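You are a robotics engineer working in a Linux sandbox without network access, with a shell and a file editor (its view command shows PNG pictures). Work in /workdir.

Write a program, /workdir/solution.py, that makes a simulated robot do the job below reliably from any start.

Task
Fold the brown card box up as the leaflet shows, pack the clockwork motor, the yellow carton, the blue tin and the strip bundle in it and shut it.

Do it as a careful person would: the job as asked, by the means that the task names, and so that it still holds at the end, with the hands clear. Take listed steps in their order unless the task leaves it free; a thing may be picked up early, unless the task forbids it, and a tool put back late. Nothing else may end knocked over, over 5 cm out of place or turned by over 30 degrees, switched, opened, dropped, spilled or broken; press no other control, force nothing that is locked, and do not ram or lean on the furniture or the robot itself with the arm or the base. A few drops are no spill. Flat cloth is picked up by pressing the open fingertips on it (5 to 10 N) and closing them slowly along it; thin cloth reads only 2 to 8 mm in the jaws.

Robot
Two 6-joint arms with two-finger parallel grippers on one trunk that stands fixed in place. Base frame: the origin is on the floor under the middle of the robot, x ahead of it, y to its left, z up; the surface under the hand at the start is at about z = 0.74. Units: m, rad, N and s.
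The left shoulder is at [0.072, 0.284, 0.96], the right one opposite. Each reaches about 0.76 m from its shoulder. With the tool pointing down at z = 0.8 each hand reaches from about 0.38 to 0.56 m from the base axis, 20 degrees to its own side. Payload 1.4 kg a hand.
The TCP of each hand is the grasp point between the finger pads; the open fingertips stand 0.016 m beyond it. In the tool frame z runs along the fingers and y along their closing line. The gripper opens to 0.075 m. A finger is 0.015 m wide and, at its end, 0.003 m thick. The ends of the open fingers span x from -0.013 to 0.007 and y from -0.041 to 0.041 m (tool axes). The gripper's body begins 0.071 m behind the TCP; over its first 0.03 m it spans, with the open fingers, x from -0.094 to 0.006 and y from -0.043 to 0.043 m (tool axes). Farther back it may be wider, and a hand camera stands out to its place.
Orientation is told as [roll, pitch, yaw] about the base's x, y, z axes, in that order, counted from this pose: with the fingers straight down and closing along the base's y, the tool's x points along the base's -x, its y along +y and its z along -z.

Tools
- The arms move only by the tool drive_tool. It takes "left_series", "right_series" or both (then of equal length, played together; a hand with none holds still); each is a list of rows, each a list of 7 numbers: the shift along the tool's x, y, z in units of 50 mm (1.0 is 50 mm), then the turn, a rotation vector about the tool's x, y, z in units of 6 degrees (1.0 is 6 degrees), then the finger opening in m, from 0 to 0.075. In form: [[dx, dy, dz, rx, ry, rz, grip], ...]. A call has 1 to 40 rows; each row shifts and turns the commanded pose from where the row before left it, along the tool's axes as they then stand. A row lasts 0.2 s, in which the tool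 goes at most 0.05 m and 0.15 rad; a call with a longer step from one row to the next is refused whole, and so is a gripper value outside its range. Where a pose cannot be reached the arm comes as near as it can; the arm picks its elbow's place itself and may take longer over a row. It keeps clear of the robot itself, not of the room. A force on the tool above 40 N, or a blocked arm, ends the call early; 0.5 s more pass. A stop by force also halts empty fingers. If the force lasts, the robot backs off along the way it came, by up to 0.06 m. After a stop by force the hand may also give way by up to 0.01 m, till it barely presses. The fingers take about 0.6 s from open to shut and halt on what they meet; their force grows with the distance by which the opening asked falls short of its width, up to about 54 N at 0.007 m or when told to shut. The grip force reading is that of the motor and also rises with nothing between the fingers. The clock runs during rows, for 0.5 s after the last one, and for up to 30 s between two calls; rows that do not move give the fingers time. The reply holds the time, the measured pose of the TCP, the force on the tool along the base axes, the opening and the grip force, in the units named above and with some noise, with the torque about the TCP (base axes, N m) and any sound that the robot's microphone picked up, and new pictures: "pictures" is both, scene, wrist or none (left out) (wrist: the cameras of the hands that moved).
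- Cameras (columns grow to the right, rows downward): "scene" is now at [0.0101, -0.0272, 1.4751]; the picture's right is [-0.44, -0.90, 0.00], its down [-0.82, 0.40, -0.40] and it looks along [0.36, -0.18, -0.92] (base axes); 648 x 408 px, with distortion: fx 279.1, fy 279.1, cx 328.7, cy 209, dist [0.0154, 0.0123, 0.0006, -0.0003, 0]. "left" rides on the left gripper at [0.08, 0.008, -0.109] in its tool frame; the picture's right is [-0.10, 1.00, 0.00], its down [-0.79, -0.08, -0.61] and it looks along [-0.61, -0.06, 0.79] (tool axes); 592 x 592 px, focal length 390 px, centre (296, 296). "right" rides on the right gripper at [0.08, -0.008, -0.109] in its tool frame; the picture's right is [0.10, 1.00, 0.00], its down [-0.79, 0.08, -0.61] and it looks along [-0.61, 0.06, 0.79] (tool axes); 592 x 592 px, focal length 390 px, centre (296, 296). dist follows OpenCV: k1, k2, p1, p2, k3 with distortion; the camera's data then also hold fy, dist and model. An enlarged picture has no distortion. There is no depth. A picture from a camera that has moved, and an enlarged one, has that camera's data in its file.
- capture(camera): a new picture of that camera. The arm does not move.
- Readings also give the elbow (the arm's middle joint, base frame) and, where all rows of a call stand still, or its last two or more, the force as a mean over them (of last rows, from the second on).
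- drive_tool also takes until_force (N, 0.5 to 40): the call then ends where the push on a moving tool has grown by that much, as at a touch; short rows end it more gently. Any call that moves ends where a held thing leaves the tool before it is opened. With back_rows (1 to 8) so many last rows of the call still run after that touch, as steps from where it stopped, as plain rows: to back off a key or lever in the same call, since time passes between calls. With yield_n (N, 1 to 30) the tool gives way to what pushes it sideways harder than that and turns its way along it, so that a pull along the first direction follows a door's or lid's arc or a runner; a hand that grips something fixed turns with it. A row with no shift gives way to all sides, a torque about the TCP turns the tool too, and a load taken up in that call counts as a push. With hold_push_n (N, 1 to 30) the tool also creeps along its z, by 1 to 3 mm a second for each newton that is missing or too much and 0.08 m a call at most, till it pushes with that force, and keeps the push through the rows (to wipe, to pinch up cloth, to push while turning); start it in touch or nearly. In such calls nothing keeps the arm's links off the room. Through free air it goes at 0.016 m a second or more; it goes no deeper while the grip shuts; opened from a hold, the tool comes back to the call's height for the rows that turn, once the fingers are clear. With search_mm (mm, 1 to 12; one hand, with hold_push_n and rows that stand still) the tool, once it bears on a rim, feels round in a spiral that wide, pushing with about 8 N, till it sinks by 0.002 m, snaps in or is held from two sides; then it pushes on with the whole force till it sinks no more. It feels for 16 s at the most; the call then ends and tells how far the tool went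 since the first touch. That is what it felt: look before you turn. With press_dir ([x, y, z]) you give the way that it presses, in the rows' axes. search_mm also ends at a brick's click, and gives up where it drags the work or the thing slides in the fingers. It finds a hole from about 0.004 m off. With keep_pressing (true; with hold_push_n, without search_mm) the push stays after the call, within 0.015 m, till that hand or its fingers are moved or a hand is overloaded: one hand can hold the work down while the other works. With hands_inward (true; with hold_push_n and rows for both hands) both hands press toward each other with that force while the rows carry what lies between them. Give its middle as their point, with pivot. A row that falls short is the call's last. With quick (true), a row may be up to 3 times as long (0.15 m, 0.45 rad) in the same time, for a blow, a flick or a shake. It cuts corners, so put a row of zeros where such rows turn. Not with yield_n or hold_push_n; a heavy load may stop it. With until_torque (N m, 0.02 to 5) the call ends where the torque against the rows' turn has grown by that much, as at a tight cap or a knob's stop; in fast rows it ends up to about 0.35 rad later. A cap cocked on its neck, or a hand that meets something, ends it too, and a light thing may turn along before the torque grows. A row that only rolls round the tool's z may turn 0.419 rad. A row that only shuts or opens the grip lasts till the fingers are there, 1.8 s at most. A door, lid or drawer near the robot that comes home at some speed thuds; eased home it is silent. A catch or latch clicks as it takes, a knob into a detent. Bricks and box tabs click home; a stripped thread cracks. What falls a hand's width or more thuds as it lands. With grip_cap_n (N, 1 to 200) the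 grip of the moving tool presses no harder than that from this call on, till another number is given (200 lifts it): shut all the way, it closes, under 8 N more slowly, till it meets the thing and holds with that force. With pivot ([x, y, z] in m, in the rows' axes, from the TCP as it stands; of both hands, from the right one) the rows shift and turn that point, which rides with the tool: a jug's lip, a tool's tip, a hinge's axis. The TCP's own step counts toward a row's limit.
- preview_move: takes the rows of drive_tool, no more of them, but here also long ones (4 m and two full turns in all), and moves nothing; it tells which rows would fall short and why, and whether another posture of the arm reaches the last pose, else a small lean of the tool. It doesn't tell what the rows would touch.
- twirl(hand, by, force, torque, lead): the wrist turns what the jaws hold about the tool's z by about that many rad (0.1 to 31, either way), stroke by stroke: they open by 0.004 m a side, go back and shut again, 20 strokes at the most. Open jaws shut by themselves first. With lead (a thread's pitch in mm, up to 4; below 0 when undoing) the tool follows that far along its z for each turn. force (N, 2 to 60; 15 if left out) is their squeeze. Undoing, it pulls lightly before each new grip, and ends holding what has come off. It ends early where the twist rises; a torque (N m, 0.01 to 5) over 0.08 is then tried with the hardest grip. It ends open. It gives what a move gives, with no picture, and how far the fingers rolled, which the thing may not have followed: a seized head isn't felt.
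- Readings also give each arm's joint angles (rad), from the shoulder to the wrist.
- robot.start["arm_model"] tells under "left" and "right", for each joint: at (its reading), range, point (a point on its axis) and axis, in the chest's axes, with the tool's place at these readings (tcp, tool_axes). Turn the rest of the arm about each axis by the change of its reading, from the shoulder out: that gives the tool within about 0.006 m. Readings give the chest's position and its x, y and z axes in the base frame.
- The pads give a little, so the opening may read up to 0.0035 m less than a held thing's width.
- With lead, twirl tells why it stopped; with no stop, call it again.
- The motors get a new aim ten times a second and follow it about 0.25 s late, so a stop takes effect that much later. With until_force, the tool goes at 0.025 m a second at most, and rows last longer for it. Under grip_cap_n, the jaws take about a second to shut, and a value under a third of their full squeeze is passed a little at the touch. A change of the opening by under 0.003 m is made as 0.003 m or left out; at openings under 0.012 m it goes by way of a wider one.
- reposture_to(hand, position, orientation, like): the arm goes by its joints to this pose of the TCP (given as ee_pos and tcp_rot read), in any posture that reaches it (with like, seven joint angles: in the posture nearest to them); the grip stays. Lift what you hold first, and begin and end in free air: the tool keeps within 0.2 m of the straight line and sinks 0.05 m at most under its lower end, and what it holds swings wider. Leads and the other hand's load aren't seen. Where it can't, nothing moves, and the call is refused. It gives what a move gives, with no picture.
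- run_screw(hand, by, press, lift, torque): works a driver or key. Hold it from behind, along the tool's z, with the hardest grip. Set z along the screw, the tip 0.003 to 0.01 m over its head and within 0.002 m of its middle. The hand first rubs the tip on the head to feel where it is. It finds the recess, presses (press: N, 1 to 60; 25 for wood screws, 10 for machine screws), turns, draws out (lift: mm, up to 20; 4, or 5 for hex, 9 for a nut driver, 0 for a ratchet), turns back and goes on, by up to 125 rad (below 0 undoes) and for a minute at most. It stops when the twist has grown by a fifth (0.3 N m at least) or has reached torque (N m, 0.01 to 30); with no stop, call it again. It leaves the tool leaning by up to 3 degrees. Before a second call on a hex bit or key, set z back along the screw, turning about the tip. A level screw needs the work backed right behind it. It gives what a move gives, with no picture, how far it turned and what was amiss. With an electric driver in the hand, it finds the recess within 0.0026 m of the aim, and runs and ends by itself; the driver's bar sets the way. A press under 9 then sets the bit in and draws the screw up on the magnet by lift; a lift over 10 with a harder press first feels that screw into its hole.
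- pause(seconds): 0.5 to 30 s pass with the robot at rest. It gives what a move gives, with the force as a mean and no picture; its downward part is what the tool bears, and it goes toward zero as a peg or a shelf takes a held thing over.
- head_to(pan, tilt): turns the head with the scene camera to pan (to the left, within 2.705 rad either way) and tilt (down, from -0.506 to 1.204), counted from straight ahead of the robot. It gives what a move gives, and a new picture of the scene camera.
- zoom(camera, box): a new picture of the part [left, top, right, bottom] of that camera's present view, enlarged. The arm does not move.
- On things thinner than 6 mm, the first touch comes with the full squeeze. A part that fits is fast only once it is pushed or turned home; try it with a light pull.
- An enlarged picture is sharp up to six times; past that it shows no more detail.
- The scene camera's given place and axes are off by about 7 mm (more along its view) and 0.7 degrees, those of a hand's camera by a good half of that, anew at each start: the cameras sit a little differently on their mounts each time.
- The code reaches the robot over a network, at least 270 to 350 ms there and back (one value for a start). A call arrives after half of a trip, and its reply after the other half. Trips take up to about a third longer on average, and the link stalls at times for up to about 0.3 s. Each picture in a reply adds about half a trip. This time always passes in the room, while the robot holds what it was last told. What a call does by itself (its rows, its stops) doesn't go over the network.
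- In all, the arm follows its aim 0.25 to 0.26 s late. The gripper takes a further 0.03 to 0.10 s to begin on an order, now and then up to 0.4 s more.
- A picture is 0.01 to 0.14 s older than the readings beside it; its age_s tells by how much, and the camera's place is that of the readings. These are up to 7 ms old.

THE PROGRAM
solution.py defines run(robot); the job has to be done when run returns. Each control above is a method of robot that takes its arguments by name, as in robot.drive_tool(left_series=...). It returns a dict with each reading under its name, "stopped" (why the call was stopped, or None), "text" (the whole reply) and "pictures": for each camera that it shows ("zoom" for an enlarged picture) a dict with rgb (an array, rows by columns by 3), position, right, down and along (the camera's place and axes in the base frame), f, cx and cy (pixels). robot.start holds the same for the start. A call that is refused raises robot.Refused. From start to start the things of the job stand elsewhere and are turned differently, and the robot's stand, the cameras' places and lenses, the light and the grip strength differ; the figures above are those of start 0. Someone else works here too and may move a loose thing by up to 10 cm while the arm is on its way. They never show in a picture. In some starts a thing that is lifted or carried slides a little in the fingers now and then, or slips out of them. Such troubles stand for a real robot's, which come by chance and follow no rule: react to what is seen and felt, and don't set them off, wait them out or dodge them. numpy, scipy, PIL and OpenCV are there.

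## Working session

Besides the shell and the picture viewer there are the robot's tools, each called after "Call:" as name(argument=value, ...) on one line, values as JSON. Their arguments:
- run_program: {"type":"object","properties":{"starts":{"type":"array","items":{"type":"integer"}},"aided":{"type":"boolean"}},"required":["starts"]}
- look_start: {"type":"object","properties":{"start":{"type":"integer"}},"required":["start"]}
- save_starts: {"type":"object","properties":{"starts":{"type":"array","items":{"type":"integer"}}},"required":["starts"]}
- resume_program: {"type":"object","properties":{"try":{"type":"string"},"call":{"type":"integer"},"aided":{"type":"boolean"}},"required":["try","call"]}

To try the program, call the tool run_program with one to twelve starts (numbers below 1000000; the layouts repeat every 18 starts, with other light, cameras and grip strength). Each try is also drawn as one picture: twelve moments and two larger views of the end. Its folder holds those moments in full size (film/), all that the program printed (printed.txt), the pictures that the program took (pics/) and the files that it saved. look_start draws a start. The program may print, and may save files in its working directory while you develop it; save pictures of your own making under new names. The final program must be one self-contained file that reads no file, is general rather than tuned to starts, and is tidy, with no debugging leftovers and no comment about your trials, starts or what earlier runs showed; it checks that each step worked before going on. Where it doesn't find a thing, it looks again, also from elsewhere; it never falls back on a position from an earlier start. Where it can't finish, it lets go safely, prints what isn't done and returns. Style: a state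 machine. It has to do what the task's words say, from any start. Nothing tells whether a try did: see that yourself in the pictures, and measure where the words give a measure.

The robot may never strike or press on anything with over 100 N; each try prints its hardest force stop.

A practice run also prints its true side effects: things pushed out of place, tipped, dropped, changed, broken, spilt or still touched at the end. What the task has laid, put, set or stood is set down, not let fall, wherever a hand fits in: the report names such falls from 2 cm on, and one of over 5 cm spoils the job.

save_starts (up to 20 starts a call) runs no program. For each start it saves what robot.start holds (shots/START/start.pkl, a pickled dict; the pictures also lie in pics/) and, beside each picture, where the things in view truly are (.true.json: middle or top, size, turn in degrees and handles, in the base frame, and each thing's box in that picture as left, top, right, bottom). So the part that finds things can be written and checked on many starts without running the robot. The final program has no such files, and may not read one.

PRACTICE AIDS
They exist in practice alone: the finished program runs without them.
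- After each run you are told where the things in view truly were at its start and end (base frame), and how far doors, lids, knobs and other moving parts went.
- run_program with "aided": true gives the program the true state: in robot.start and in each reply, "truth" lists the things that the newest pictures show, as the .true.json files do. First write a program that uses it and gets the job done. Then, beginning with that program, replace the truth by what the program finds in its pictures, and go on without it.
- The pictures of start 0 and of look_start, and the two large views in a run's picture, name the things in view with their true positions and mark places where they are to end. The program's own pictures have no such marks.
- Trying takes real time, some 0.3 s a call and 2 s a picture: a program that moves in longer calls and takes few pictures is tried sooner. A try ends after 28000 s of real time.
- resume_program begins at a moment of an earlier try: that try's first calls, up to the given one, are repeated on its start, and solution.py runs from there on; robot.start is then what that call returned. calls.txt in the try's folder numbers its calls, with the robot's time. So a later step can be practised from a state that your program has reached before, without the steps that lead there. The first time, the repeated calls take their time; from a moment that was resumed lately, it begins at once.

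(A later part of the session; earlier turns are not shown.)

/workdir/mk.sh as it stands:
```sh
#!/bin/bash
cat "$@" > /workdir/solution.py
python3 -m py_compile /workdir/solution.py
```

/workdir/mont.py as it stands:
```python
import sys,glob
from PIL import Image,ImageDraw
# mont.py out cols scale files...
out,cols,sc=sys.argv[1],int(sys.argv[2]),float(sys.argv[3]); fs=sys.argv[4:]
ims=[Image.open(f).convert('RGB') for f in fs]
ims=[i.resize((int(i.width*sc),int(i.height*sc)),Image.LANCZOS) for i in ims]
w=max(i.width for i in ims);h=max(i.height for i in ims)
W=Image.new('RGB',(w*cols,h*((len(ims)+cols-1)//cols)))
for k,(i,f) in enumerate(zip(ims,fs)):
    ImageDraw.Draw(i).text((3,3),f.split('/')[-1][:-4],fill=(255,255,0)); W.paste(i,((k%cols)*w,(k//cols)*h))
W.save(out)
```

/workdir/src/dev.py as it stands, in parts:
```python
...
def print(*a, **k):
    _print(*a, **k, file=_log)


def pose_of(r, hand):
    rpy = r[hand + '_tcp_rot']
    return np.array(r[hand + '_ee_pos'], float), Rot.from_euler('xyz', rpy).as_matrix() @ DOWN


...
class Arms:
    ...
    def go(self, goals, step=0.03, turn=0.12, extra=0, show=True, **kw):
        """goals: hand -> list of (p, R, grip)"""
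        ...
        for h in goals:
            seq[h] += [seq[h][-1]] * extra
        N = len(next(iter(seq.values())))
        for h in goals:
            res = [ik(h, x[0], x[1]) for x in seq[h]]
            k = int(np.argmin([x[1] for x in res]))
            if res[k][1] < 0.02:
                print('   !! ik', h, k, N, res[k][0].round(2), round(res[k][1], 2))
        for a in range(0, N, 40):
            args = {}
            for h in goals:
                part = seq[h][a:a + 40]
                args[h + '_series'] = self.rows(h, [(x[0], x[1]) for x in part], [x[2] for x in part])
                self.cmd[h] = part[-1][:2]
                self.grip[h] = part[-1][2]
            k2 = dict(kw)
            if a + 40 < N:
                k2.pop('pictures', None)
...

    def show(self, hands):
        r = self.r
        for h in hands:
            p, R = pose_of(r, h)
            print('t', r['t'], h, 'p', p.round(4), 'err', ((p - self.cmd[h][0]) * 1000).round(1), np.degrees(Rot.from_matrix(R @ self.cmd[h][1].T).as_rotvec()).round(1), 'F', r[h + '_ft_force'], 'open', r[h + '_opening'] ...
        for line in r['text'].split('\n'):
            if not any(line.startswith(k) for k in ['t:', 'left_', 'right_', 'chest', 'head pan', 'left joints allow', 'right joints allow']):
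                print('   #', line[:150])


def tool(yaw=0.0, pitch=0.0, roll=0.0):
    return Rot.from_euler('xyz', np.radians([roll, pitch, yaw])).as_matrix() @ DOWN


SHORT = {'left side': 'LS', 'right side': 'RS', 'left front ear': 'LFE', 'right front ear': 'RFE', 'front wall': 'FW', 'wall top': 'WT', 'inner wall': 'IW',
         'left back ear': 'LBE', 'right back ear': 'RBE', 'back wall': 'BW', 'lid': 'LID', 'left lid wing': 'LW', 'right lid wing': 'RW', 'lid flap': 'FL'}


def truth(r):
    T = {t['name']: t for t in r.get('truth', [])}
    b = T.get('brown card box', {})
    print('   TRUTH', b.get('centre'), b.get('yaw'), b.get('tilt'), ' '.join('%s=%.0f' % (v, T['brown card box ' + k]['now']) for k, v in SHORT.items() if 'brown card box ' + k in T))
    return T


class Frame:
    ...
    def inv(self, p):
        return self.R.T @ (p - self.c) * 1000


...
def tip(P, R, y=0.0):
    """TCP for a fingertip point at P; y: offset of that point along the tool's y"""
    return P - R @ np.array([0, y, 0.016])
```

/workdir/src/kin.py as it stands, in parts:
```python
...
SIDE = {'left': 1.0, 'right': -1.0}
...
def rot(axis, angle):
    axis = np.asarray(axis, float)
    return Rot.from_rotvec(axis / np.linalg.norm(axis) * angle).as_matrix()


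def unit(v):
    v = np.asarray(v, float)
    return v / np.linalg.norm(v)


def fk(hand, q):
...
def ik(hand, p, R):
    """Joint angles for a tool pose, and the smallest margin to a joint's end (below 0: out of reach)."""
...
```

View /workdir/pics/a.png

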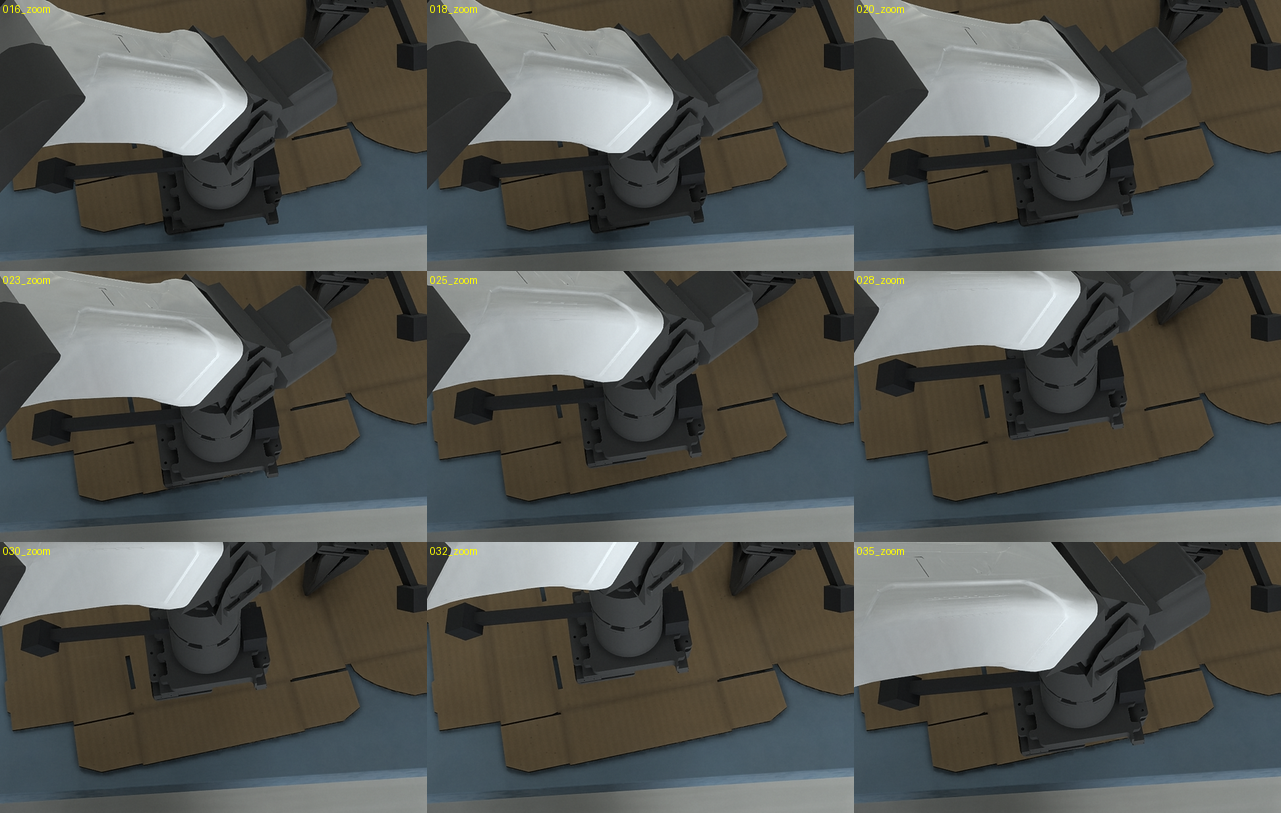

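```bash
cd /workdir
python3 - <<'EOF'
s=open('src/dev.py').read()
a=s.index("    def show(self, hands):"); b=s.index("def tool(")
s=s[:a]+'''    def show(self, hands):
        r = self.r
        T = {t['name']: t for t in r.get('truth', [])}
        b = T.get('brown card box', {})
        for h in hands:
            p, R = pose_of(r, h)
            f = lambda v: ' '.join('%.1f' % x for x in v)
            B = getattr(self, 'B', None)
            q = B.inv(p + 0.016 * R[:, 2]) if B else p * 1000
            e = (p - self.cmd[h][0]) * 1000; er = np.degrees(Rot.from_matrix(R @ self.cmd[h][1].T).as_rotvec()); F = np.array(r[h + '_ft_force'])
            if B: e, er, F = B.R.T @ e, B.R.T @ er, B.R.T @ F
            print('%.0f %s [%s] e[%s] r[%s] F[%s] o%.1f g%.0f' % (r['t'], h[0], f(q), f(e), f(er), f(F), r[h + '_opening'] * 1000, r[h + '_grasp_force']), 'STOP' if r['stopped'] else '',
                  '|', *([f(B.inv(np.array(b['centre']))), '%.0f/%.0f' % ((b['yaw'] - B.yaw + 180) % 360 - 180, b['tilt'])] if B and b else []),
                  ' '.join('%s=%.1f' % (v, T['brown card box ' + k]['now']) for k, v in SHORT.items() if 'brown card box ' + k in T and abs(T['brown card box ' + k]['now']) > 0.4))
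        for line in r['text'].split('\\n'):
            if not any(line.startswith(k) for k in ['t:', 'left_', 'right_', 'chest', 'head pan', 'left joints allow', 'right joints allow']) and 'as much as was asked' not in line:
                print('   #', line[:150])


'''+s[b:]
s+='''

def btool(B, yaw, rx=0.0, ry=0.0):
    """tool orientation: yaw relative to the box (0: camera on the box's +x), then tilts about the box's x and y"""
    return B.R @ rot([0, 1, 0], np.radians(ry)) @ rot([1, 0, 0], np.radians(rx)) @ tool(yaw + 180)
'''
open('src/dev.py','w').write(s)
EOF
cat > e2.py <<'EOF'

def run(robot):
    A = Arms(robot)
    T = truth(robot.start)
    B = A.B = Frame(T['brown card box']['centre'], T['brown card box']['yaw'])
    Y=-10
    def P(xi,zi,ry,g,gc=None):
        R=btool(B,-90,ry=ry)
        s=np.sign(R[:,1]@B.R[:,0])
        return (tip(B.p(xi,Y,zi),R,-s*g/2),R,g if gc is None else gc)
    A.go({'left': [P(77,120,2,0.075)], 'right': [([0.4,-0.3,0.9], tool(), 0.075)]})
    A.go({'left': [P(77,20,2,0.075)]},pictures='both')
    for z in [10,7,4,1,-2,-5,-8]:
        A.go({'left': [P(77,z,2,0.075)]},extra=1)
    for g in [0.070,0.066,0.062]:
        A.go({'left': [P(77,-8,2,g)]},extra=2,grip_cap_n=12)
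    robot.capture(camera='left')
    for ry in [-2,-6,-10,-15,-20]:
        A.go({'left': [P(77,-8,ry,0.066,0.060)]},extra=1,turn=0.04)
    robot.capture(camera='left')
    for g in [0.055,0.045,0.035,0.025,0.015,0.03,0.06]:
        A.go({'left': [P(77,-8,-20,g)]},extra=2)
        if g in (0.045,0.025): robot.capture(camera='left')
    A.go({'left': [P(77,80,0,0.06)]},extra=2,pictures='both')
EOF
./mk.sh src/kin.py src/dev.py e2.py; cat > last.sh <<'EOF'
#!/bin/bash
# last.sh cols scale pattern
cd /workdir; R=$(ls -d runs/* | sort -V | tail -1); cut -c1-210 $R/log.txt | tail -${4:-200}; [ -n "$1" ] && python3 mont.py pics/a.png $1 $2 $(ls $R/pics/*.png | grep -v /000_ | grep -E "$3")
EOF
chmod +x last.sh
```

```text
(no output)
```

Call:
run_program(starts=[5], aided=true)

```text
start 5: the program ran to its end; ended at 41 s after 29 calls; force stops 0; side effects: none; picture: runs/009_start5/film.png
truly, at the start (base frame, m): brown card box middle [0.406, -0.016, 0.741], turned -170.0 degrees; brown card box inside top [0.406, -0.018, 0.743], turned -170.0 degrees; yellow carton middle [0.293, 0.322, 0.751], turned 83.0 degrees; blue tin middle [0.36, 0.245, 0.751], turned 101.0 degrees; strip bundle middle [0.418, -0.434, 0.748], turned 124.0 degrees; brown card box right back ear middle [0.307, -0.143, 0.741], turned to 0.0 degrees (shut 90.0, open 0.0); brown card box right front ear middle [0.27, 0.069, 0.741], turned to -0.0 degrees (shut 90.0, open 0.0); brown card box right lid wing middle [0.336, -0.248, 0.741], turned to 0.0 degrees (shut 90.0, open 0.0); brown card box right side middle [0.288, -0.037, 0.741], turned to 0.0 degrees (shut 90.0, open 0.0); brown card box back wall middle [0.425, -0.124, 0.741], turned to -0.0 degrees (shut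 90.0, open 0.0); brown card box wall top middle [0.382, 0.122, 0.741], turned to -0.0 degrees (shut 90.0, open 0.0); brown card box inner wall middle [0.377, 0.152, 0.741], turned to -0.0 degrees (shut 90.0, open 0.0); brown card box front wall middle [0.387, 0.091, 0.741], turned to -0.0 degrees (shut 90.0, open 0.0); brown card box lid middle [0.442, -0.226, 0.741], turned to 0.0 degrees (shut 90.0, open 0.0); brown card box lid flap middle [0.459, -0.324, 0.741], turned to 0.0 degrees (shut 90.0, open 0.0); brown card box left back ear middle [0.542, -0.102, 0.741], turned to 0.0 degrees (shut 90.0, open 0.0)
truly, at the end (base frame, m): brown card box middle [0.41, -0.016, 0.742], turned -170.0 degrees; clockwork motor middle [0.646, -0.328, 0.751], turned 173.0 degrees; brown card box inside top [0.41, -0.017, 0.743], turned -170.0 degrees; strip bundle middle [0.418, -0.434, 0.748], turned 124.0 degrees; brown card box right side middle [0.293, -0.036, 0.742], turned to 0.0 degrees (shut 90.0, open 0.0); brown card box right front ear middle [0.275, 0.07, 0.742], turned to 0.0 degrees (shut 90.0, open 0.0); brown card box right back ear middle [0.311, -0.142, 0.742], turned to 0.0 degrees (shut 90.0, open 0.0); brown card box lid flap middle [0.462, -0.324, 0.741], turned to 0.0 degrees (shut 90.0, open 0.0); brown card box front wall middle [0.392, 0.092, 0.742], turned to 0.0 degrees (shut 90.0, open 0.0); brown card box right lid wing middle [0.34, -0.248, 0.742], turned to 0.0 degrees (shut 90.0, open 0.0); brown card box lid middle [0.446, -0.226, 0.741], turned to 0.0 degrees (shut 90.0, open 0.0); brown card box back wall middle [0.428, -0.124, 0.742], turned to -0.0 degrees (shut 90.0, open 0.0); brown card box wall top middle [0.387, 0.122, 0.742],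 turned to 0.0 degrees (shut 90.0, open 0.0); brown card box inner wall middle [0.382, 0.152, 0.742], turned to 0.0 degrees (shut 90.0, open 0.0); brown card box left lid wing middle [0.553, -0.211, 0.742], turned to 0.0 degrees (shut 90.0, open 0.0); brown card box left side middle [0.528, 0.004, 0.742], turned to 0.0 degrees (shut 90.0, open 0.0)
truly, parts that move: brown card box right back ear turns from 90 (shut) to 0 (open) degrees: 0 at the start, 0 to 0 on the way, 0 at the end; brown card box right front ear turns from 90 (shut) to 0 (open) degrees: -0 at the start, -0 to -0 on the way, 0 at the end; brown card box right lid wing turns from 90 (shut) to 0 (open) degrees: 0 at the start, 0 to 0 on the way, 0 at the end; brown card box right side turns from 90 (shut) to 0 (open) degrees: 0 at the start, 0 to 8.2 on the way, 0 at the end; brown card box back wall turns from 90 (shut) to 0 (open) degrees: -0 at the start, -0 to -0 on the way, -0 at the end; brown card box wall top turns from 90 (shut) to 0 (open) degrees: -0 at the start, -0 to -0 on the way, 0 at the end; brown card box inner wall turns from 90 (shut) to 0 (open) degrees: -0 at the start, -0 to -0 on the way, 0 at the end; brown card box front wall turns from 90 (shut) to 0 (open) degrees: -0 at the start, -0 to -0 on the way, 0 at the end
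```

```bash
cd /workdir; ./last.sh 3 0.7 left
```

```text
   TRUTH [0.406, -0.016, 0.741] -170.0 0 RS=0 RFE=-0 FW=-0 WT=-0 IW=-0 LBE=0 RBE=0 BW=-0 LID=0 RW=0 FL=0
3 l [114.2 -11.3 121.2] e[-0.4 -1.3 2.5] r[-0.1 -0.3 0.3] F[1.6 -1.4 -0.4] o75.0 g0  | 0.0 0.0 1.0 0/0 
3 r [55.5 279.2 144.1] e[0.2 0.5 0.1] r[0.1 -0.3 -0.1] F[1.4 -0.2 -0.3] o75.0 g0  | 0.0 0.0 1.0 0/0 
5 l [115.2 -8.7 23.0] e[0.7 1.3 4.3] r[0.2 -0.2 0.2] F[1.8 -2.3 1.0] o75.0 g0  | 0.0 0.0 1.0 0/0 
6 l [114.5 -8.5 11.6] e[0.0 1.4 2.9] r[0.2 -0.2 0.2] F[0.3 -1.4 0.1] o75.0 g0  | 0.0 0.0 1.0 0/0 
8 l [114.8 -8.1 9.3] e[0.3 1.8 3.6] r[0.2 -0.2 0.2] F[1.2 0.5 -0.1] o75.0 g0  | 0.0 0.0 1.0 0/0 
9 l [115.1 -8.7 5.7] e[0.6 1.3 3.0] r[0.1 -0.2 0.2] F[0.1 -0.7 0.7] o75.0 g0  | 0.0 0.0 1.0 0/0 
10 l [114.7 -8.5 5.0] e[0.1 1.5 5.3] r[0.2 -0.2 0.2] F[0.1 0.3 3.9] o75.0 g0  | 0.0 0.0 1.0 0/0 
11 l [114.3 -8.8 4.6] e[-0.2 1.1 7.9] r[0.1 -0.2 0.3] F[1.3 -3.2 4.5] o75.0 g0  | 0.0 0.0 1.0 0/0 
13 l [114.1 -8.7 4.8] e[-0.4 1.3 11.1] r[0.2 -0.2 0.3] F[-0.9 0.6 3.9] o75.0 g0  | 0.0 0.0 1.0 0/0 
14 l [114.8 -8.5 4.5] e[0.2 1.5 13.8] r[0.1 -0.2 0.2] F[-0.0 -1.3 5.9] o75.0 g0  | 0.0 0.0 1.0 0/0 
15 l [115.0 -8.9 4.4] e[2.9 1.0 13.6] r[0.2 -0.5 0.2] F[0.5 -0.8 4.8] o72.0 g1  | 0.0 0.0 1.0 0/0 
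17 l [114.0 -8.8 4.3] e[3.9 1.2 13.5] r[0.0 -0.4 0.3] F[1.3 0.4 5.0] o67.5 g4  | 1.0 -0.2 1.0 0/0 
18 l [114.0 -8.5 4.4] e[5.9 1.5 13.5] r[-0.1 -0.4 0.1] F[2.6 -0.8 6.1] o63.0 g4  | -1.0 0.2 1.0 0/0 
20 l [114.5 -8.2 6.7] e[4.6 1.9 13.6] r[-0.2 0.1 0.2] F[2.0 -1.5 4.6] o60.6 g3  | -1.8 1.3 1.0 0/0 RS=4.1
22 l [114.6 -8.2 9.1] e[4.8 1.9 13.6] r[-0.3 -0.0 0.3] F[2.9 -1.2 6.2] o60.3 g3  | -1.8 1.3 1.0 0/0 RS=8.2
23 l [114.3 -8.1 12.1] e[4.7 1.9 14.3] r[-0.2 -0.3 0.5] F[1.4 -1.5 4.3] o59.7 g0  | -1.8 1.3 1.0 0/0 
25 l [113.7 -8.0 15.7] e[4.7 2.0 15.1] r[0.0 -0.5 0.2] F[-1.0 2.6 4.2] o59.7 g0  | -1.8 1.3 1.0 0/0 
27 l [112.8 -8.4 18.7] e[4.6 1.6 15.4] r[0.1 -0.7 0.5] F[2.1 -2.3 5.3] o59.7 g0  | -1.8 1.3 1.0 0/0 
29 l [111.6 -7.9 18.3] e[8.4 2.0 16.8] r[0.1 -1.1 0.5] F[2.9 -0.1 5.9] o56.4 g0  | -1.8 1.3 1.0 0/0 
30 l [107.5 -7.6 17.3] e[8.8 2.4 17.4] r[0.0 -1.9 0.7] F[-0.5 2.5 4.2] o46.5 g0  | -0.8 1.2 1.0 0/0 
32 l [103.0 -7.7 14.6] e[9.2 2.2 16.5] r[0.0 -1.7 0.4] F[4.2 -3.4 6.4] o34.5 g0  | -0.8 1.2 1.0 0/0 
34 l [99.3 -6.8 13.2] e[10.1 3.2 16.8] r[-0.3 -1.8 0.6] F[2.4 -0.1 5.0] o24.3 g0  | 0.0 0.0 1.0 0/0 
36 l [95.2 -6.9 11.3] e[10.6 3.0 16.5] r[-0.1 -2.2 0.8] F[3.4 -1.6 4.6] o14.4 g0  | 0.0 0.0 1.0 0/0 
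37 l [99.9 -7.5 14.1] e[8.3 2.4 16.7] r[0.1 -2.2 0.5] F[0.1 0.4 6.0] o30.0 g0  | -2.0 0.3 1.0 0/0 
39 l [112.5 -8.6 19.4] e[6.8 1.3 16.9] r[0.3 -1.9 0.8] F[0.0 0.7 6.8] o59.7 g0  | -3.9 0.7 1.0 0/0 
40 l [107.4 -10.0 78.5] e[0.3 0.0 -1.5] r[-0.1 -0.3 -0.1] F[-2.0 3.7 0.2] o60.0 g0  | -3.9 0.7 2.0 0/0 
```

View /workdir/pics/a.png

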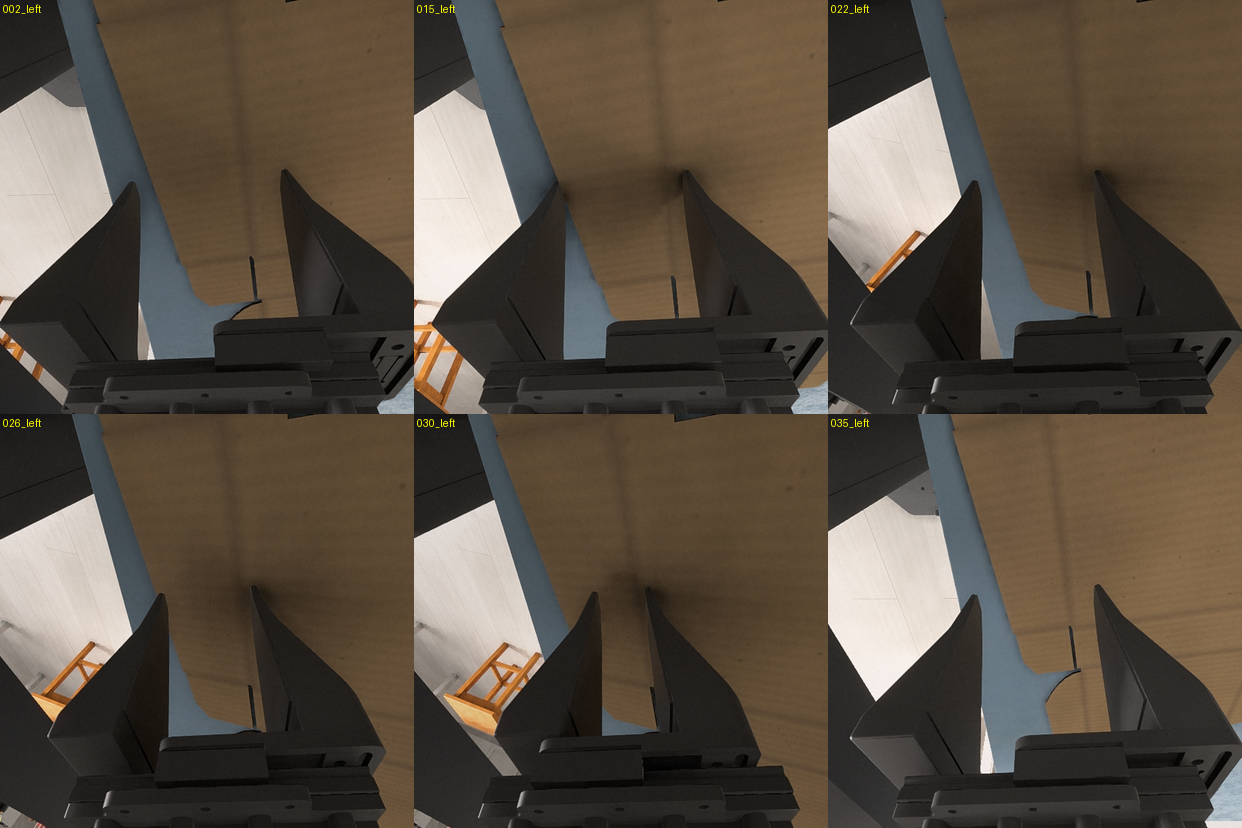

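```bash
cd /workdir; cat > e2.py <<'EOF'

def run(robot):
    A = Arms(robot)
    T = truth(robot.start)
    B = A.B = Frame(T['brown card box']['centre'], T['brown card box']['yaw'])
    Y=-10
    def P(xi,zi,ry,g,gc=None):
        R=btool(B,-90,ry=ry)
        s=np.sign(R[:,1]@B.R[:,0])
        return (tip(B.p(xi,Y,zi),R,-s*g/2),R,g if gc is None else gc)
    A.go({'left': [P(77,120,2,0.075)], 'right': [([0.4,-0.3,0.9], tool(), 0.075)]},show=False)
    A.go({'left': [P(77,20,2,0.075)]},pictures='both')
    A.go({'left': [P(77,-16,2,0.075)]},extra=1,step=0.01)
    A.go({'left': [P(77,-16,2,0.068,0.064)]},extra=2,grip_cap_n=8)
    A.grip['left']=0
    for ry in [-2,-6,-10,-15,-20,-25,-30,-35,-40]:
        A.go({'left': [P(80,-16,ry,0.064,0)]},extra=0,turn=0.04)
    robot.capture(camera='left')
    A.grip['left']=0.075
    A.go({'left': [P(77,-16,-40,0.075)]},extra=2)
    A.go({'left': [P(77,40,-40,0.075)]},extra=2)
    A.go({'left': [P(77,80,0,0.075)]},extra=2,pictures='both')
    A.go({'left': [P(77,80,0,0.075)]},extra=20)
EOF
./mk.sh src/kin.py src/dev.py e2.py
```

```text
(no output)
```

Call:
run_program(starts=[5], aided=true)

```text
start 5: the program ran to its end; ended at 34 s after 18 calls; force stops 0; side effects: none; picture: runs/010_start5/film.png
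truly, at the start (base frame, m): brown card box middle [0.406, -0.016, 0.741], turned -170.0 degrees; brown card box inside top [0.406, -0.018, 0.743], turned -170.0 degrees; yellow carton middle [0.293, 0.322, 0.751], turned 83.0 degrees; blue tin middle [0.36, 0.245, 0.751], turned 101.0 degrees; strip bundle middle [0.418, -0.434, 0.748], turned 124.0 degrees; brown card box right back ear middle [0.307, -0.143, 0.741], turned to 0.0 degrees (shut 90.0, open 0.0); brown card box right front ear middle [0.27, 0.069, 0.741], turned to -0.0 degrees (shut 90.0, open 0.0); brown card box right lid wing middle [0.336, -0.248, 0.741], turned to 0.0 degrees (shut 90.0, open 0.0); brown card box right side middle [0.288, -0.037, 0.741], turned to 0.0 degrees (shut 90.0, open 0.0); brown card box back wall middle [0.425, -0.124, 0.741], turned to -0.0 degrees (shut 90.0, open 0.0); brown card box wall top middle [0.382, 0.122, 0.741], turned to -0.0 degrees (shut 90.0, open 0.0); brown card box inner wall middle [0.377, 0.152, 0.741], turned to -0.0 degrees (shut 90.0, open 0.0); brown card box front wall middle [0.387, 0.091, 0.741], turned to -0.0 degrees (shut 90.0, open 0.0); brown card box lid middle [0.442, -0.226, 0.741], turned to 0.0 degrees (shut 90.0, open 0.0); brown card box lid flap middle [0.459, -0.324, 0.741], turned to 0.0 degrees (shut 90.0, open 0.0); brown card box left back ear middle [0.542, -0.102, 0.741], turned to 0.0 degrees (shut 90.0, open 0.0)
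truly, at the end (base frame, m): brown card box middle [0.401, -0.014, 0.742], turned -170.0 degrees; clockwork motor middle [0.646, -0.328, 0.751], turned 173.0 degrees; brown card box inside top [0.401, -0.016, 0.743], turned -170.0 degrees; strip bundle middle [0.418, -0.434, 0.748], turned 124.0 degrees; brown card box right side middle [0.283, -0.035, 0.742], turned to 0.1 degrees (shut 90.0, open 0.0); brown card box right front ear middle [0.265, 0.071, 0.742], turned to 0.0 degrees (shut 90.0, open 0.0); brown card box right back ear middle [0.302, -0.141, 0.742], turned to 0.0 degrees (shut 90.0, open 0.0); brown card box front wall middle [0.382, 0.094, 0.742], turned to 0.0 degrees (shut 90.0, open 0.0); brown card box back wall middle [0.42, -0.122, 0.742], turned to 0.0 degrees (shut 90.0, open 0.0); brown card box lid flap middle [0.455, -0.322, 0.741], turned to 0.0 degrees (shut 90.0, open 0.0); brown card box lid middle [0.438, -0.224, 0.742], turned to -0.0 degrees (shut 90.0, open 0.0); brown card box right lid wing middle [0.332, -0.246, 0.742], turned to 0.0 degrees (shut 90.0, open 0.0); brown card box wall top middle [0.376, 0.124, 0.742], turned to 0.0 degrees (shut 90.0, open 0.0); brown card box inner wall middle [0.371, 0.154, 0.742], turned to 0.0 degrees (shut 90.0, open 0.0); brown card box left side middle [0.518, 0.007, 0.742], turned to 0.0 degrees (shut 90.0, open 0.0); brown card box left lid wing middle [0.545, -0.208, 0.742], turned to 0.0 degrees (shut 90.0, open 0.0)
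truly, parts that move: brown card box right back ear turns from 90 (shut) to 0 (open) degrees: 0 at the start, 0 to 0 on the way, 0 at the end; brown card box right front ear turns from 90 (shut) to 0 (open) degrees: -0 at the start, -0 to -0 on the way, 0 at the end; brown card box right lid wing turns from 90 (shut) to 0 (open) degrees: 0 at the start, 0 to 0 on the way, 0 at the end; brown card box right side turns from 90 (shut) to 0 (open) degrees: 0 at the start, 0 to 3.6 on the way, 0.1 at the end; brown card box back wall turns from 90 (shut) to 0 (open) degrees: -0 at the start, -0 to -0 on the way, 0 at the end; brown card box wall top turns from 90 (shut) to 0 (open) degrees: -0 at the start, -0 to -0 on the way, 0 at the end; brown card box inner wall turns from 90 (shut) to 0 (open) degrees: -0 at the start, -0 to -0 on the way, 0 at the end; brown card box front wall turns from 90 (shut) to 0 (open) degrees: -0 at the start, -0 to -0 on the way, 0 at the end
```

```bash
cd /workdir; ./last.sh 3 0.7 left
```

```text
   TRUTH [0.406, -0.016, 0.741] -170.0 0 RS=0 RFE=-0 FW=-0 WT=-0 IW=-0 LBE=0 RBE=0 BW=-0 LID=0 RW=0 FL=0
5 l [115.2 -8.7 23.0] e[0.7 1.3 4.3] r[0.2 -0.2 0.2] F[1.8 -2.3 1.0] o75.0 g0  | 0.0 0.0 1.0 0/0 
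7 l [114.5 -8.6 4.0] e[-0.1 1.3 21.3] r[0.2 -0.3 0.2] F[0.9 -1.2 8.5] o75.0 g0  | 0.0 0.0 1.0 0/0 
8 l [114.8 -8.7 3.7] e[3.7 1.3 20.9] r[0.0 -0.4 0.1] F[2.2 -2.1 10.3] o67.2 g6  | 1.0 -0.2 1.0 0/0 
10 l [115.2 -8.7 5.7] e[3.4 1.3 20.6] r[-0.2 0.6 0.1] F[4.1 -0.6 7.0] o66.9 g5  | 1.0 -0.2 1.0 0/0 RS=3.6
12 l [110.8 -7.1 7.9] e[-0.8 2.8 20.5] r[0.2 0.7 0.1] F[-0.3 0.4 8.6] o49.8 g0  | -0.8 1.2 1.0 0/0 
14 l [104.3 -4.5 8.1] e[-6.7 5.3 18.6] r[0.7 1.9 0.0] F[-1.7 0.9 7.6] o21.9 g0  | 3.1 0.5 1.0 0/0 
15 l [99.8 -3.9 7.1] e[-10.5 5.7 15.0] r[1.4 2.2 0.3] F[-1.4 -2.9 5.2] o0.0 g32  | 8.1 -0.4 1.0 1/0 
16 l [100.0 -4.0 8.4] e[-9.6 5.6 13.6] r[1.2 1.8 0.3] F[-0.1 -1.4 4.4] o0.0 g32  | 8.1 -0.4 1.0 1/0 
18 l [100.3 -4.1 9.5] e[-8.3 5.5 12.2] r[1.5 1.6 0.2] F[1.1 -1.7 3.0] o0.0 g32  | 8.1 -0.4 1.0 1/0 
20 l [101.3 -4.3 10.6] e[-6.1 5.4 10.7] r[1.3 1.3 0.2] F[1.2 -0.8 4.0] o0.0 g32  | 9.0 -0.6 1.0 1/0 
21 l [102.6 -5.6 11.8] e[-3.4 4.2 9.6] r[1.0 1.0 0.0] F[0.3 -1.3 3.2] o0.0 g32  | 11.0 -0.9 1.0 1/0 
   !! ik left 2 3 [ 0.76  1.59  0.24  1.77  1.03 -0.77] -0.24
23 l [103.8 -6.4 12.5] e[0.0 3.2 8.5] r[1.4 3.3 0.6] F[-2.2 2.6 3.1] o0.0 g32  | 11.8 -2.1 1.0 1/0 
   !! ik left 0 3 [ 0.76  1.54  0.34  1.73  1.03 -0.76] -0.2
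25 l [126.6 -8.9 35.5] e[20.7 1.0 27.2] r[-0.9 -1.1 1.7] F[-1.9 4.3 6.6] o74.4 g0  | 10.7 -2.9 1.0 1/0 
   !! ik left 1 4 [ 0.76  1.47  0.24  1.89  1.03 -0.76] -0.35
26 l [125.4 -11.1 37.1] e[0.0 0.0 0.0] r[0.0 0.0 0.0] F[-0.5 3.6 2.1] o74.7 g0  | 8.7 -2.5 1.0 1/0 
   # left hand out of reach, approached as far as the arm can: row 1 (row 1: joint 4 at its end (1 is at the shoulder); short by 0.01 m and 0.0 rad)
28 l [102.3 -12.0 65.4] e[-11.3 -2.3 -14.6] r[1.0 3.3 -1.4] F[-1.4 -0.6 -0.1] o75.0 g0  | 4.6 -2.8 2.0 0/0 
34 l [102.3 -12.0 65.4] e[-11.3 -2.3 -14.6] r[1.0 3.3 -1.4] F[-0.4 1.6 -0.8] o75.0 g0  | 4.6 -2.8 2.0 0/0 
```

```bash
cd /workdir; cat >> src/kin.py <<'EOF'


LINKS = [(0, (0, 0, 0), (0, 0, 264), 45), (1, (-61, -8, 36), (6, 5, 242), 37), (2, (0, -9, -17), (-9, 0, 8), 49),
         (2, (-69, 0, 73), (5, 0, 62), 35), (3, (-44, 0, -150), (-44, 0, -110), 28), (3, (-84, -42, -86), (-84, 42, -100), 10),
         (3, (-5, -38, -90), (-5, 38, -90), 10), (3, (83, 0, -127), (-20, 0, -128), 6), (3, (84, 0, -110), (95, 0, -124), 14),
         (4, (0, 0, 14), (0, 14, -62), 6), (4, (-6, 0, 10), (-66, 10, -68), 6)]


def capsules(hand, q, grip):
    p, R, (sh, el, w4, w5) = fk(hand, q)
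    az = -SIDE[hand] * q[0]
    n = np.array([-np.sin(az), np.cos(az), 0])
    frames = []
    for a, b in ((sh, el), (el, w4), (w4, w5)):
        z = unit(b - a)
        frames.append((a, np.column_stack([np.cross(n, z), n, z])))
    frames.append((p, R))
    out = []
    for link, a, b, r in LINKS:
        for m in ((1, -1) if link == 4 else (1,)):
            o, M = frames[min(link, 3)]
            if link == 4:
                o = o + M[:, 1] * m * grip / 2
            out.append([*(o + M @ (np.array(a) * (1, m, 1)) / 1000), *(o + M @ (np.array(b) * (1, m, 1)) / 1000), r / 1000])
    return np.array(out)


def gap(one, two):
    d1, d2 = (one[:, 3:6] - one[:, :3])[:, None], (two[:, 3:6] - two[:, :3])[None]
    r = one[:, None, :3] - two[None, :, :3]
    a, e = (d1 * d1).sum(-1) + 1e-12, (d2 * d2).sum(-1) + 1e-12
    f, c, b = (d2 * r).sum(-1), (d1 * r).sum(-1), (d1 * d2).sum(-1)
    s = np.clip((b * f - c * e) / (a * e - b * b + 1e-14), 0, 1)
    t = np.clip((b * s + f) / e, 0, 1)
    s = np.clip((b * t - c) / a, 0, 1)
    return (np.linalg.norm(r + d1 * s[..., None] - d2 * t[..., None], axis=-1) - one[:, None, 6] - two[None, :, 6]).min()
EOF
python3 - <<'EOF'
s=open('/workdir/src/dev.py').read()
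s=s.replace("""        for a in range(0, N, 40):
            args = {}""","""        other = lambda h, k: seq[h][k] if h in seq else (*self.cmd[h], self.grip[h])
        gs = [gap(*[capsules(h, ik(h, *other(h, k)[:2])[0], other(h, k)[2]) for h in SIDE]) for k in range(N)]
        if min(gs) < 0.005:
            print('   !! gap', int(np.argmin(gs)), N, round(min(gs), 3))
        for a in range(0, N, 40):
            args = {}""")
s+='''

def box_of(r):
    T = {t['name']: t for t in r['truth']}
    return Frame(T['brown card box']['centre'], T['brown card box']['yaw'])


def ang(r, name):
    for t in r['truth']:
        if t['name'] == 'brown card box ' + {v: k for k, v in SHORT.items()}[name]:
            return t['now']
    return float('nan')
'''
open('/workdir/src/dev.py','w').write(s)
EOF
cat > dry.py <<'EOF'
"""dry run of solution.py: only kinematic checks"""
import sys,json,pickle,numpy as np,os
os.chdir('/tmp'); s=int(sys.argv[1]); G={}
exec(open('/workdir/solution.py').read(),G)
st=pickle.load(open(f'/workdir/shots/{s}/start.pkl','rb'))
T={}
for c in ['scene','left','right']:
    for t in json.load(open(f'/workdir/shots/{s}/pics/000_{c}.true.json'))['things']: T[t['name']]=t
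st['truth']=list(T.values()); st['text']=''
class Robot:
    start=st
    class Refused(Exception): pass
    def __init__(s): s.r=dict(st)
    def drive_tool(s,**k):
        s.r=dict(s.r)
        for h in ['left','right']:
            if h+'_series' in k:
                p,R=G['pose_of'](s.r,h)
                for row in k[h+'_series']:
                    p=p+R@np.array(row[:3])*0.05; R=R@G['Rot'].from_rotvec(np.array(row[3:6])*np.radians(6)).as_matrix()
                s.r[h+'_ee_pos']=p; s.r[h+'_tcp_rot']=G['rpy_of'](R); s.r[h+'_opening']=row[6]
        return s.r
    def __getattr__(s,n): return lambda **k: s.r
G['run'](Robot())
L=open('log.txt').read().split('\n')
for i,l in enumerate(L):
    if '!!' in l: print(l,'->',L[i+1][:40])
print('dry done',len(L))
EOF
cat > e2.py <<'EOF'

def run(robot):
    A = Arms(robot)
    B = A.B = box_of(robot.start)
    Rr=btool(B,20,rx=-30)
    A.go({'left': [([0.28,0.12,0.9], tool(-60), 0.075)], 'right': [(tip(B.p(30,10,60),Rr), Rr, 0)]},show=False)
    A.go({'right': [(tip(B.p(30,10,-30),Rr), Rr, 0)]},pictures='both')
    for (ry,rx,yw,dx) in [(8,30,0,8),(8,30,-12,8),(8,30,12,8),(0,30,0,8),(15,30,0,8),(30,30,0,8),(8,30,0,14),(8,15,0,8)]:
        B = A.B = box_of(A.r)
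        R=rot([0,0,1],np.radians(yw))@btool(B,-90,rx=rx,ry=ry)
        s=np.sign(R[:,1]@B.R[:,0]); g=0.04
        Y=-15
        P=lambda x,z:(B.p(x,Y,z)-R@np.array([0.006,s*g/2,0.016]),R,g)
        print('TRY',ry,rx,yw,dx)
        A.go({'left':[P(155,40),P(155,-6)]},show=False,step=0.015)
        A.go({'left':[P(146.5-dx,-3)]},step=0.005)
        for a in [8,16,30]:
            c,sn=np.cos(np.radians(a)),np.sin(np.radians(a))
            A.go({'left':[P(91.5+(55-dx)*c,2+55*sn)]},step=0.004)
            if ang(A.r,'RS')<2: break
        A.go({'left':[P(165,40)]},step=0.02)
    A.go({'left':[P(165,80)],'right': [(tip(B.p(30,10,60),Rr), Rr, 0)]},step=0.02)
EOF
./mk.sh src/kin.py src/dev.py e2.py; python3 dry.py 5
```

```text
dry done 62
```

Call:
run_program(starts=[5], aided=true)

```text
start 5: the program ran to its end; ended at 66 s after 35 calls; force stops 1, the hardest at 40 N; side effects: none; picture: runs/011_start5/film.png
truly, at the start (base frame, m): brown card box middle [0.406, -0.016, 0.741], turned -170.0 degrees; brown card box inside top [0.406, -0.018, 0.743], turned -170.0 degrees; yellow carton middle [0.293, 0.322, 0.751], turned 83.0 degrees; blue tin middle [0.36, 0.245, 0.751], turned 101.0 degrees; strip bundle middle [0.418, -0.434, 0.748], turned 124.0 degrees; brown card box right back ear middle [0.307, -0.143, 0.741], turned to 0.0 degrees (shut 90.0, open 0.0); brown card box right front ear middle [0.27, 0.069, 0.741], turned to -0.0 degrees (shut 90.0, open 0.0); brown card box right lid wing middle [0.336, -0.248, 0.741], turned to 0.0 degrees (shut 90.0, open 0.0); brown card box right side middle [0.288, -0.037, 0.741], turned to 0.0 degrees (shut 90.0, open 0.0); brown card box back wall middle [0.425, -0.124, 0.741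], turned to -0.0 degrees (shut 90.0, open 0.0); brown card box wall top middle [0.382, 0.122, 0.741], turned to -0.0 degrees (shut 90.0, open 0.0); brown card box inner wall middle [0.377, 0.152, 0.741], turned to -0.0 degrees (shut 90.0, open 0.0); brown card box front wall middle [0.387, 0.091, 0.741], turned to -0.0 degrees (shut 90.0, open 0.0); brown card box lid middle [0.442, -0.226, 0.741], turned to 0.0 degrees (shut 90.0, open 0.0); brown card box lid flap middle [0.459, -0.324, 0.741], turned to 0.0 degrees (shut 90.0, open 0.0); brown card box left back ear middle [0.542, -0.102, 0.741], turned to 0.0 degrees (shut 90.0, open 0.0)
truly, at the end (base frame, m): brown card box middle [0.426, -0.008, 0.742], turned -173.0 degrees; clockwork motor middle [0.646, -0.328, 0.751], turned 173.0 degrees; brown card box inside top [0.426, -0.01, 0.743], turned -173.0 degrees; yellow carton middle [0.293, 0.322, 0.751], turned 83.0 degrees; blue tin middle [0.36, 0.245, 0.751], turned 101.0 degrees; brown card box right side middle [0.307, -0.023, 0.742], turned to 0.7 degrees (shut 90.0, open 0.0); brown card box back wall middle [0.439, -0.117, 0.742], turned to -0.0 degrees (shut 90.0, open 0.0); brown card box right front ear middle [0.295, 0.084, 0.742], turned to 0.0 degrees (shut 90.0, open 0.0); brown card box right back ear middle [0.321, -0.129, 0.742], turned to 0.0 degrees (shut 90.0, open 0.0); brown card box front wall middle [0.412, 0.1, 0.742], turned to 0.0 degrees (shut 90.0, open 0.0); brown card box left side middle [0.544, 0.006, 0.742], turned to 0.0 degrees (shut 90.0, open 0.0); brown card box wall top middle [0.409, 0.131, 0.742], turned to 0.0 degrees (shut 90.0, open 0.0); brown card box left back ear middle [0.557, -0.1, 0.742], turned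 to 0.0 degrees (shut 90.0, open 0.0); brown card box inner wall middle [0.405, 0.161, 0.742], turned to -0.0 degrees (shut 90.0, open 0.0); brown card box left front ear middle [0.531, 0.113, 0.742], turned to 0.0 degrees (shut 90.0, open 0.0); brown card box lid middle [0.452, -0.22, 0.741], turned to 0.0 degrees (shut 90.0, open 0.0)
truly, parts that move: brown card box right back ear turns from 90 (shut) to 0 (open) degrees: 0 at the start, 0 to 0 on the way, 0 at the end; brown card box right front ear turns from 90 (shut) to 0 (open) degrees: -0 at the start, -0 to -0 on the way, 0 at the end; brown card box right lid wing turns from 90 (shut) to 0 (open) degrees: 0 at the start, 0 to 0 on the way, 0 at the end; brown card box right side turns from 90 (shut) to 0 (open) degrees: 0 at the start, 0 to 1.4 on the way, 0.7 at the end; brown card box back wall turns from 90 (shut) to 0 (open) degrees: -0 at the start, -0 to -0 on the way, -0 at the end; brown card box wall top turns from 90 (shut) to 0 (open) degrees: -0 at the start, -0 to -0 on the way, 0 at the end; brown card box inner wall turns from 90 (shut) to 0 (open) degrees: -0 at the start, -0 to -0 on the way, -0 at the end; brown card box front wall turns from 90 (shut) to 0 (open) degrees: -0 at the start, -0 to -0 on the way, 0 at the end
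```

```bash
cd /workdir; ./last.sh
```

```text
4 r [26.6 5.2 -1.2] e[-3.5 -4.2 28.4] r[-2.7 -0.6 -0.5] F[2.6 5.3 12.0] o0.0 g38  | -2.7 -3.6 1.0 0/0 
TRY 8 30 0 8
10 l [126.9 -8.3 6.2] e[7.5 1.4 3.4] r[0.4 -1.3 -0.4] F[2.9 -5.0 5.3] o40.2 g1  | -0.2 -1.0 1.0 0/0 
12 l [124.6 -11.0 10.5] e[5.7 -1.1 -4.8] r[-0.4 -1.3 -0.1] F[0.3 -1.0 -0.3] o39.9 g0  | -0.2 -1.0 1.0 -1/0 
14 l [144.4 -8.6 44.2] e[-1.3 1.2 -1.6] r[0.1 -0.3 -0.1] F[-1.1 1.0 -1.1] o39.9 g0  | -0.2 -1.0 1.0 -1/0 
TRY 8 30 -12 8
17 l [130.8 -4.9 5.8] e[9.6 0.9 3.0] r[0.2 -2.1 -0.4] F[3.2 -2.5 4.1] o40.2 g1  | 0.0 0.0 1.0 0/0 
19 l [126.6 -7.7 10.2] e[6.1 -1.7 -5.1] r[-0.5 -1.3 0.1] F[0.5 -1.7 0.2] o39.9 g0  | -1.0 0.2 1.0 0/0 RS=1.0
20 l [145.8 -5.9 44.5] e[-1.3 0.0 -1.3] r[0.1 -0.2 0.2] F[-1.5 1.5 -0.4] o39.9 g0  | -1.1 -0.8 1.0 0/0 RS=1.0
TRY 8 30 12 8
25 l [130.6 -13.7 5.3] e[11.4 0.1 2.6] r[0.2 -2.5 -0.8] F[3.9 -1.7 6.6] o40.2 g1  | 0.0 0.0 1.0 0/0 RS=1.0
26 l [124.0 -15.9 10.4] e[5.7 -1.9 -4.9] r[-0.3 -1.3 -0.1] F[0.3 -0.9 -0.6] o39.9 g0  | 0.0 0.0 1.0 0/0 RS=1.0
28 l [143.9 -14.5 44.4] e[-1.0 -0.6 -1.4] r[0.1 -0.1 0.0] F[-0.6 1.8 -0.3] o39.9 g0  | 0.0 0.0 1.0 0/0 RS=0.9
TRY 0 30 0 8
32 l [131.9 -9.5 5.0] e[12.8 0.2 4.9] r[0.4 -2.5 -0.6] F[3.6 -1.7 4.2] o39.6 g0  | 0.0 0.0 1.0 0/0 
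34 l [124.8 -13.3 7.2] e[6.4 -3.4 -5.4] r[-0.5 -1.5 -0.1] F[-0.3 0.2 -1.6] o39.9 g0  | 0.0 0.0 1.0 0/0 
35 l [144.4 -9.4 40.8] e[-0.7 0.3 -2.3] r[0.2 -0.1 0.0] F[-0.7 0.4 -0.7] o39.9 g0  | 0.0 0.0 1.0 0/0 
TRY 15 30 0 8
39 l [127.7 -9.6 8.1] e[7.3 0.1 3.0] r[0.3 -1.7 -0.5] F[1.8 -1.5 2.5] o40.2 g1  | 0.0 0.0 1.0 0/0 
41 l [124.5 -10.6 12.7] e[4.7 -0.8 -4.9] r[-0.2 -1.1 -0.2] F[-0.2 -0.7 -1.0] o39.9 g0  | -1.1 -0.8 1.0 0/0 RS=1.0
42 l [145.8 -8.8 45.9] e[-0.6 1.0 -2.2] r[0.1 -0.1 -0.0] F[-0.2 0.3 -1.3] o39.9 g0  | -1.1 -0.8 1.0 0/0 RS=1.0
TRY 30 30 0 8
46 l [136.5 -8.4 12.3] e[13.4 1.2 2.9] r[-0.2 -1.3 -1.6] F[8.1 -5.5 10.7] o40.2 g1  | 0.0 0.0 1.0 0/0 RS=1.0
48 l [128.5 -11.4 17.1] e[5.9 -1.6 -5.0] r[-0.3 -1.4 -0.5] F[-0.1 0.2 -1.0] o39.9 g0  | 0.0 0.0 1.0 0/0 RS=1.4
49 l [149.9 -10.5 48.8] e[0.6 -0.6 -3.7] r[-0.1 -0.3 -0.2] F[0.4 0.1 -1.2] o39.9 g0  | 0.0 0.0 1.0 0/0 RS=1.4
TRY 8 30 0 14
54 l [131.9 -10.3 5.2] e[17.7 -0.6 2.5] r[0.1 -3.7 -1.4] F[4.9 -3.3 4.9] o40.2 g1  | -1.0 0.2 2.0 0/0 RS=1.3
   # stops so far: 1, the hardest at 40 N
55 l [116.2 -11.5 12.1] e[3.3 -1.7 -3.2] r[-0.2 -0.7 -0.1] F[0.1 1.0 -1.0] o39.9 g0  | -11.0 0.7 2.0 -1/0 RS=1.0
   # stops so far: 1, the hardest at 40 N
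57 l [144.9 -8.9 44.6] e[-0.8 0.9 -1.2] r[0.0 0.1 -0.2] F[-0.6 1.4 -0.9] o39.9 g0  | -11.0 0.7 2.0 -1/0 RS=1.0
   # stops so far: 1, the hardest at 40 N
TRY 8 15 0 8
61 l [126.6 -9.2 6.0] e[7.4 -0.1 4.7] r[0.1 -1.1 -0.2] F[2.3 -1.3 1.1] o39.9 g0  | -1.0 0.1 2.0 0/0 RS=0.9
   # stops so far: 1, the hardest at 40 N
62 l [123.0 -10.1 9.8] e[4.3 -0.8 -4.2] r[-0.4 -0.5 -0.2] F[-0.2 -0.1 -1.3] o39.9 g0  | -5.0 0.7 2.0 -1/0 RS=0.7
   # stops so far: 1, the hardest at 40 N
64 l [145.9 -7.7 42.5] e[0.5 1.5 -1.8] r[-0.0 0.1 -0.2] F[-0.3 0.9 -1.6] o39.9 g0  | -5.0 0.7 2.0 -1/0 RS=0.7
   # stops so far: 1, the hardest at 40 N
66 l [146.1 -10.3 81.7] e[0.7 -1.0 -2.6] r[-0.4 -0.1 -0.3] F[0.0 0.1 0.0] o39.9 g0  | -5.0 0.7 2.0 -1/0 RS=0.7
66 r [25.8 4.5 86.8] e[-4.3 -4.6 26.2] r[-3.8 -0.9 -0.5] F[-0.4 0.3 -0.8] o0.0 g38  | -5.0 0.7 2.0 -1/0 RS=0.7
   # stops so far: 1, the hardest at 40 N
```

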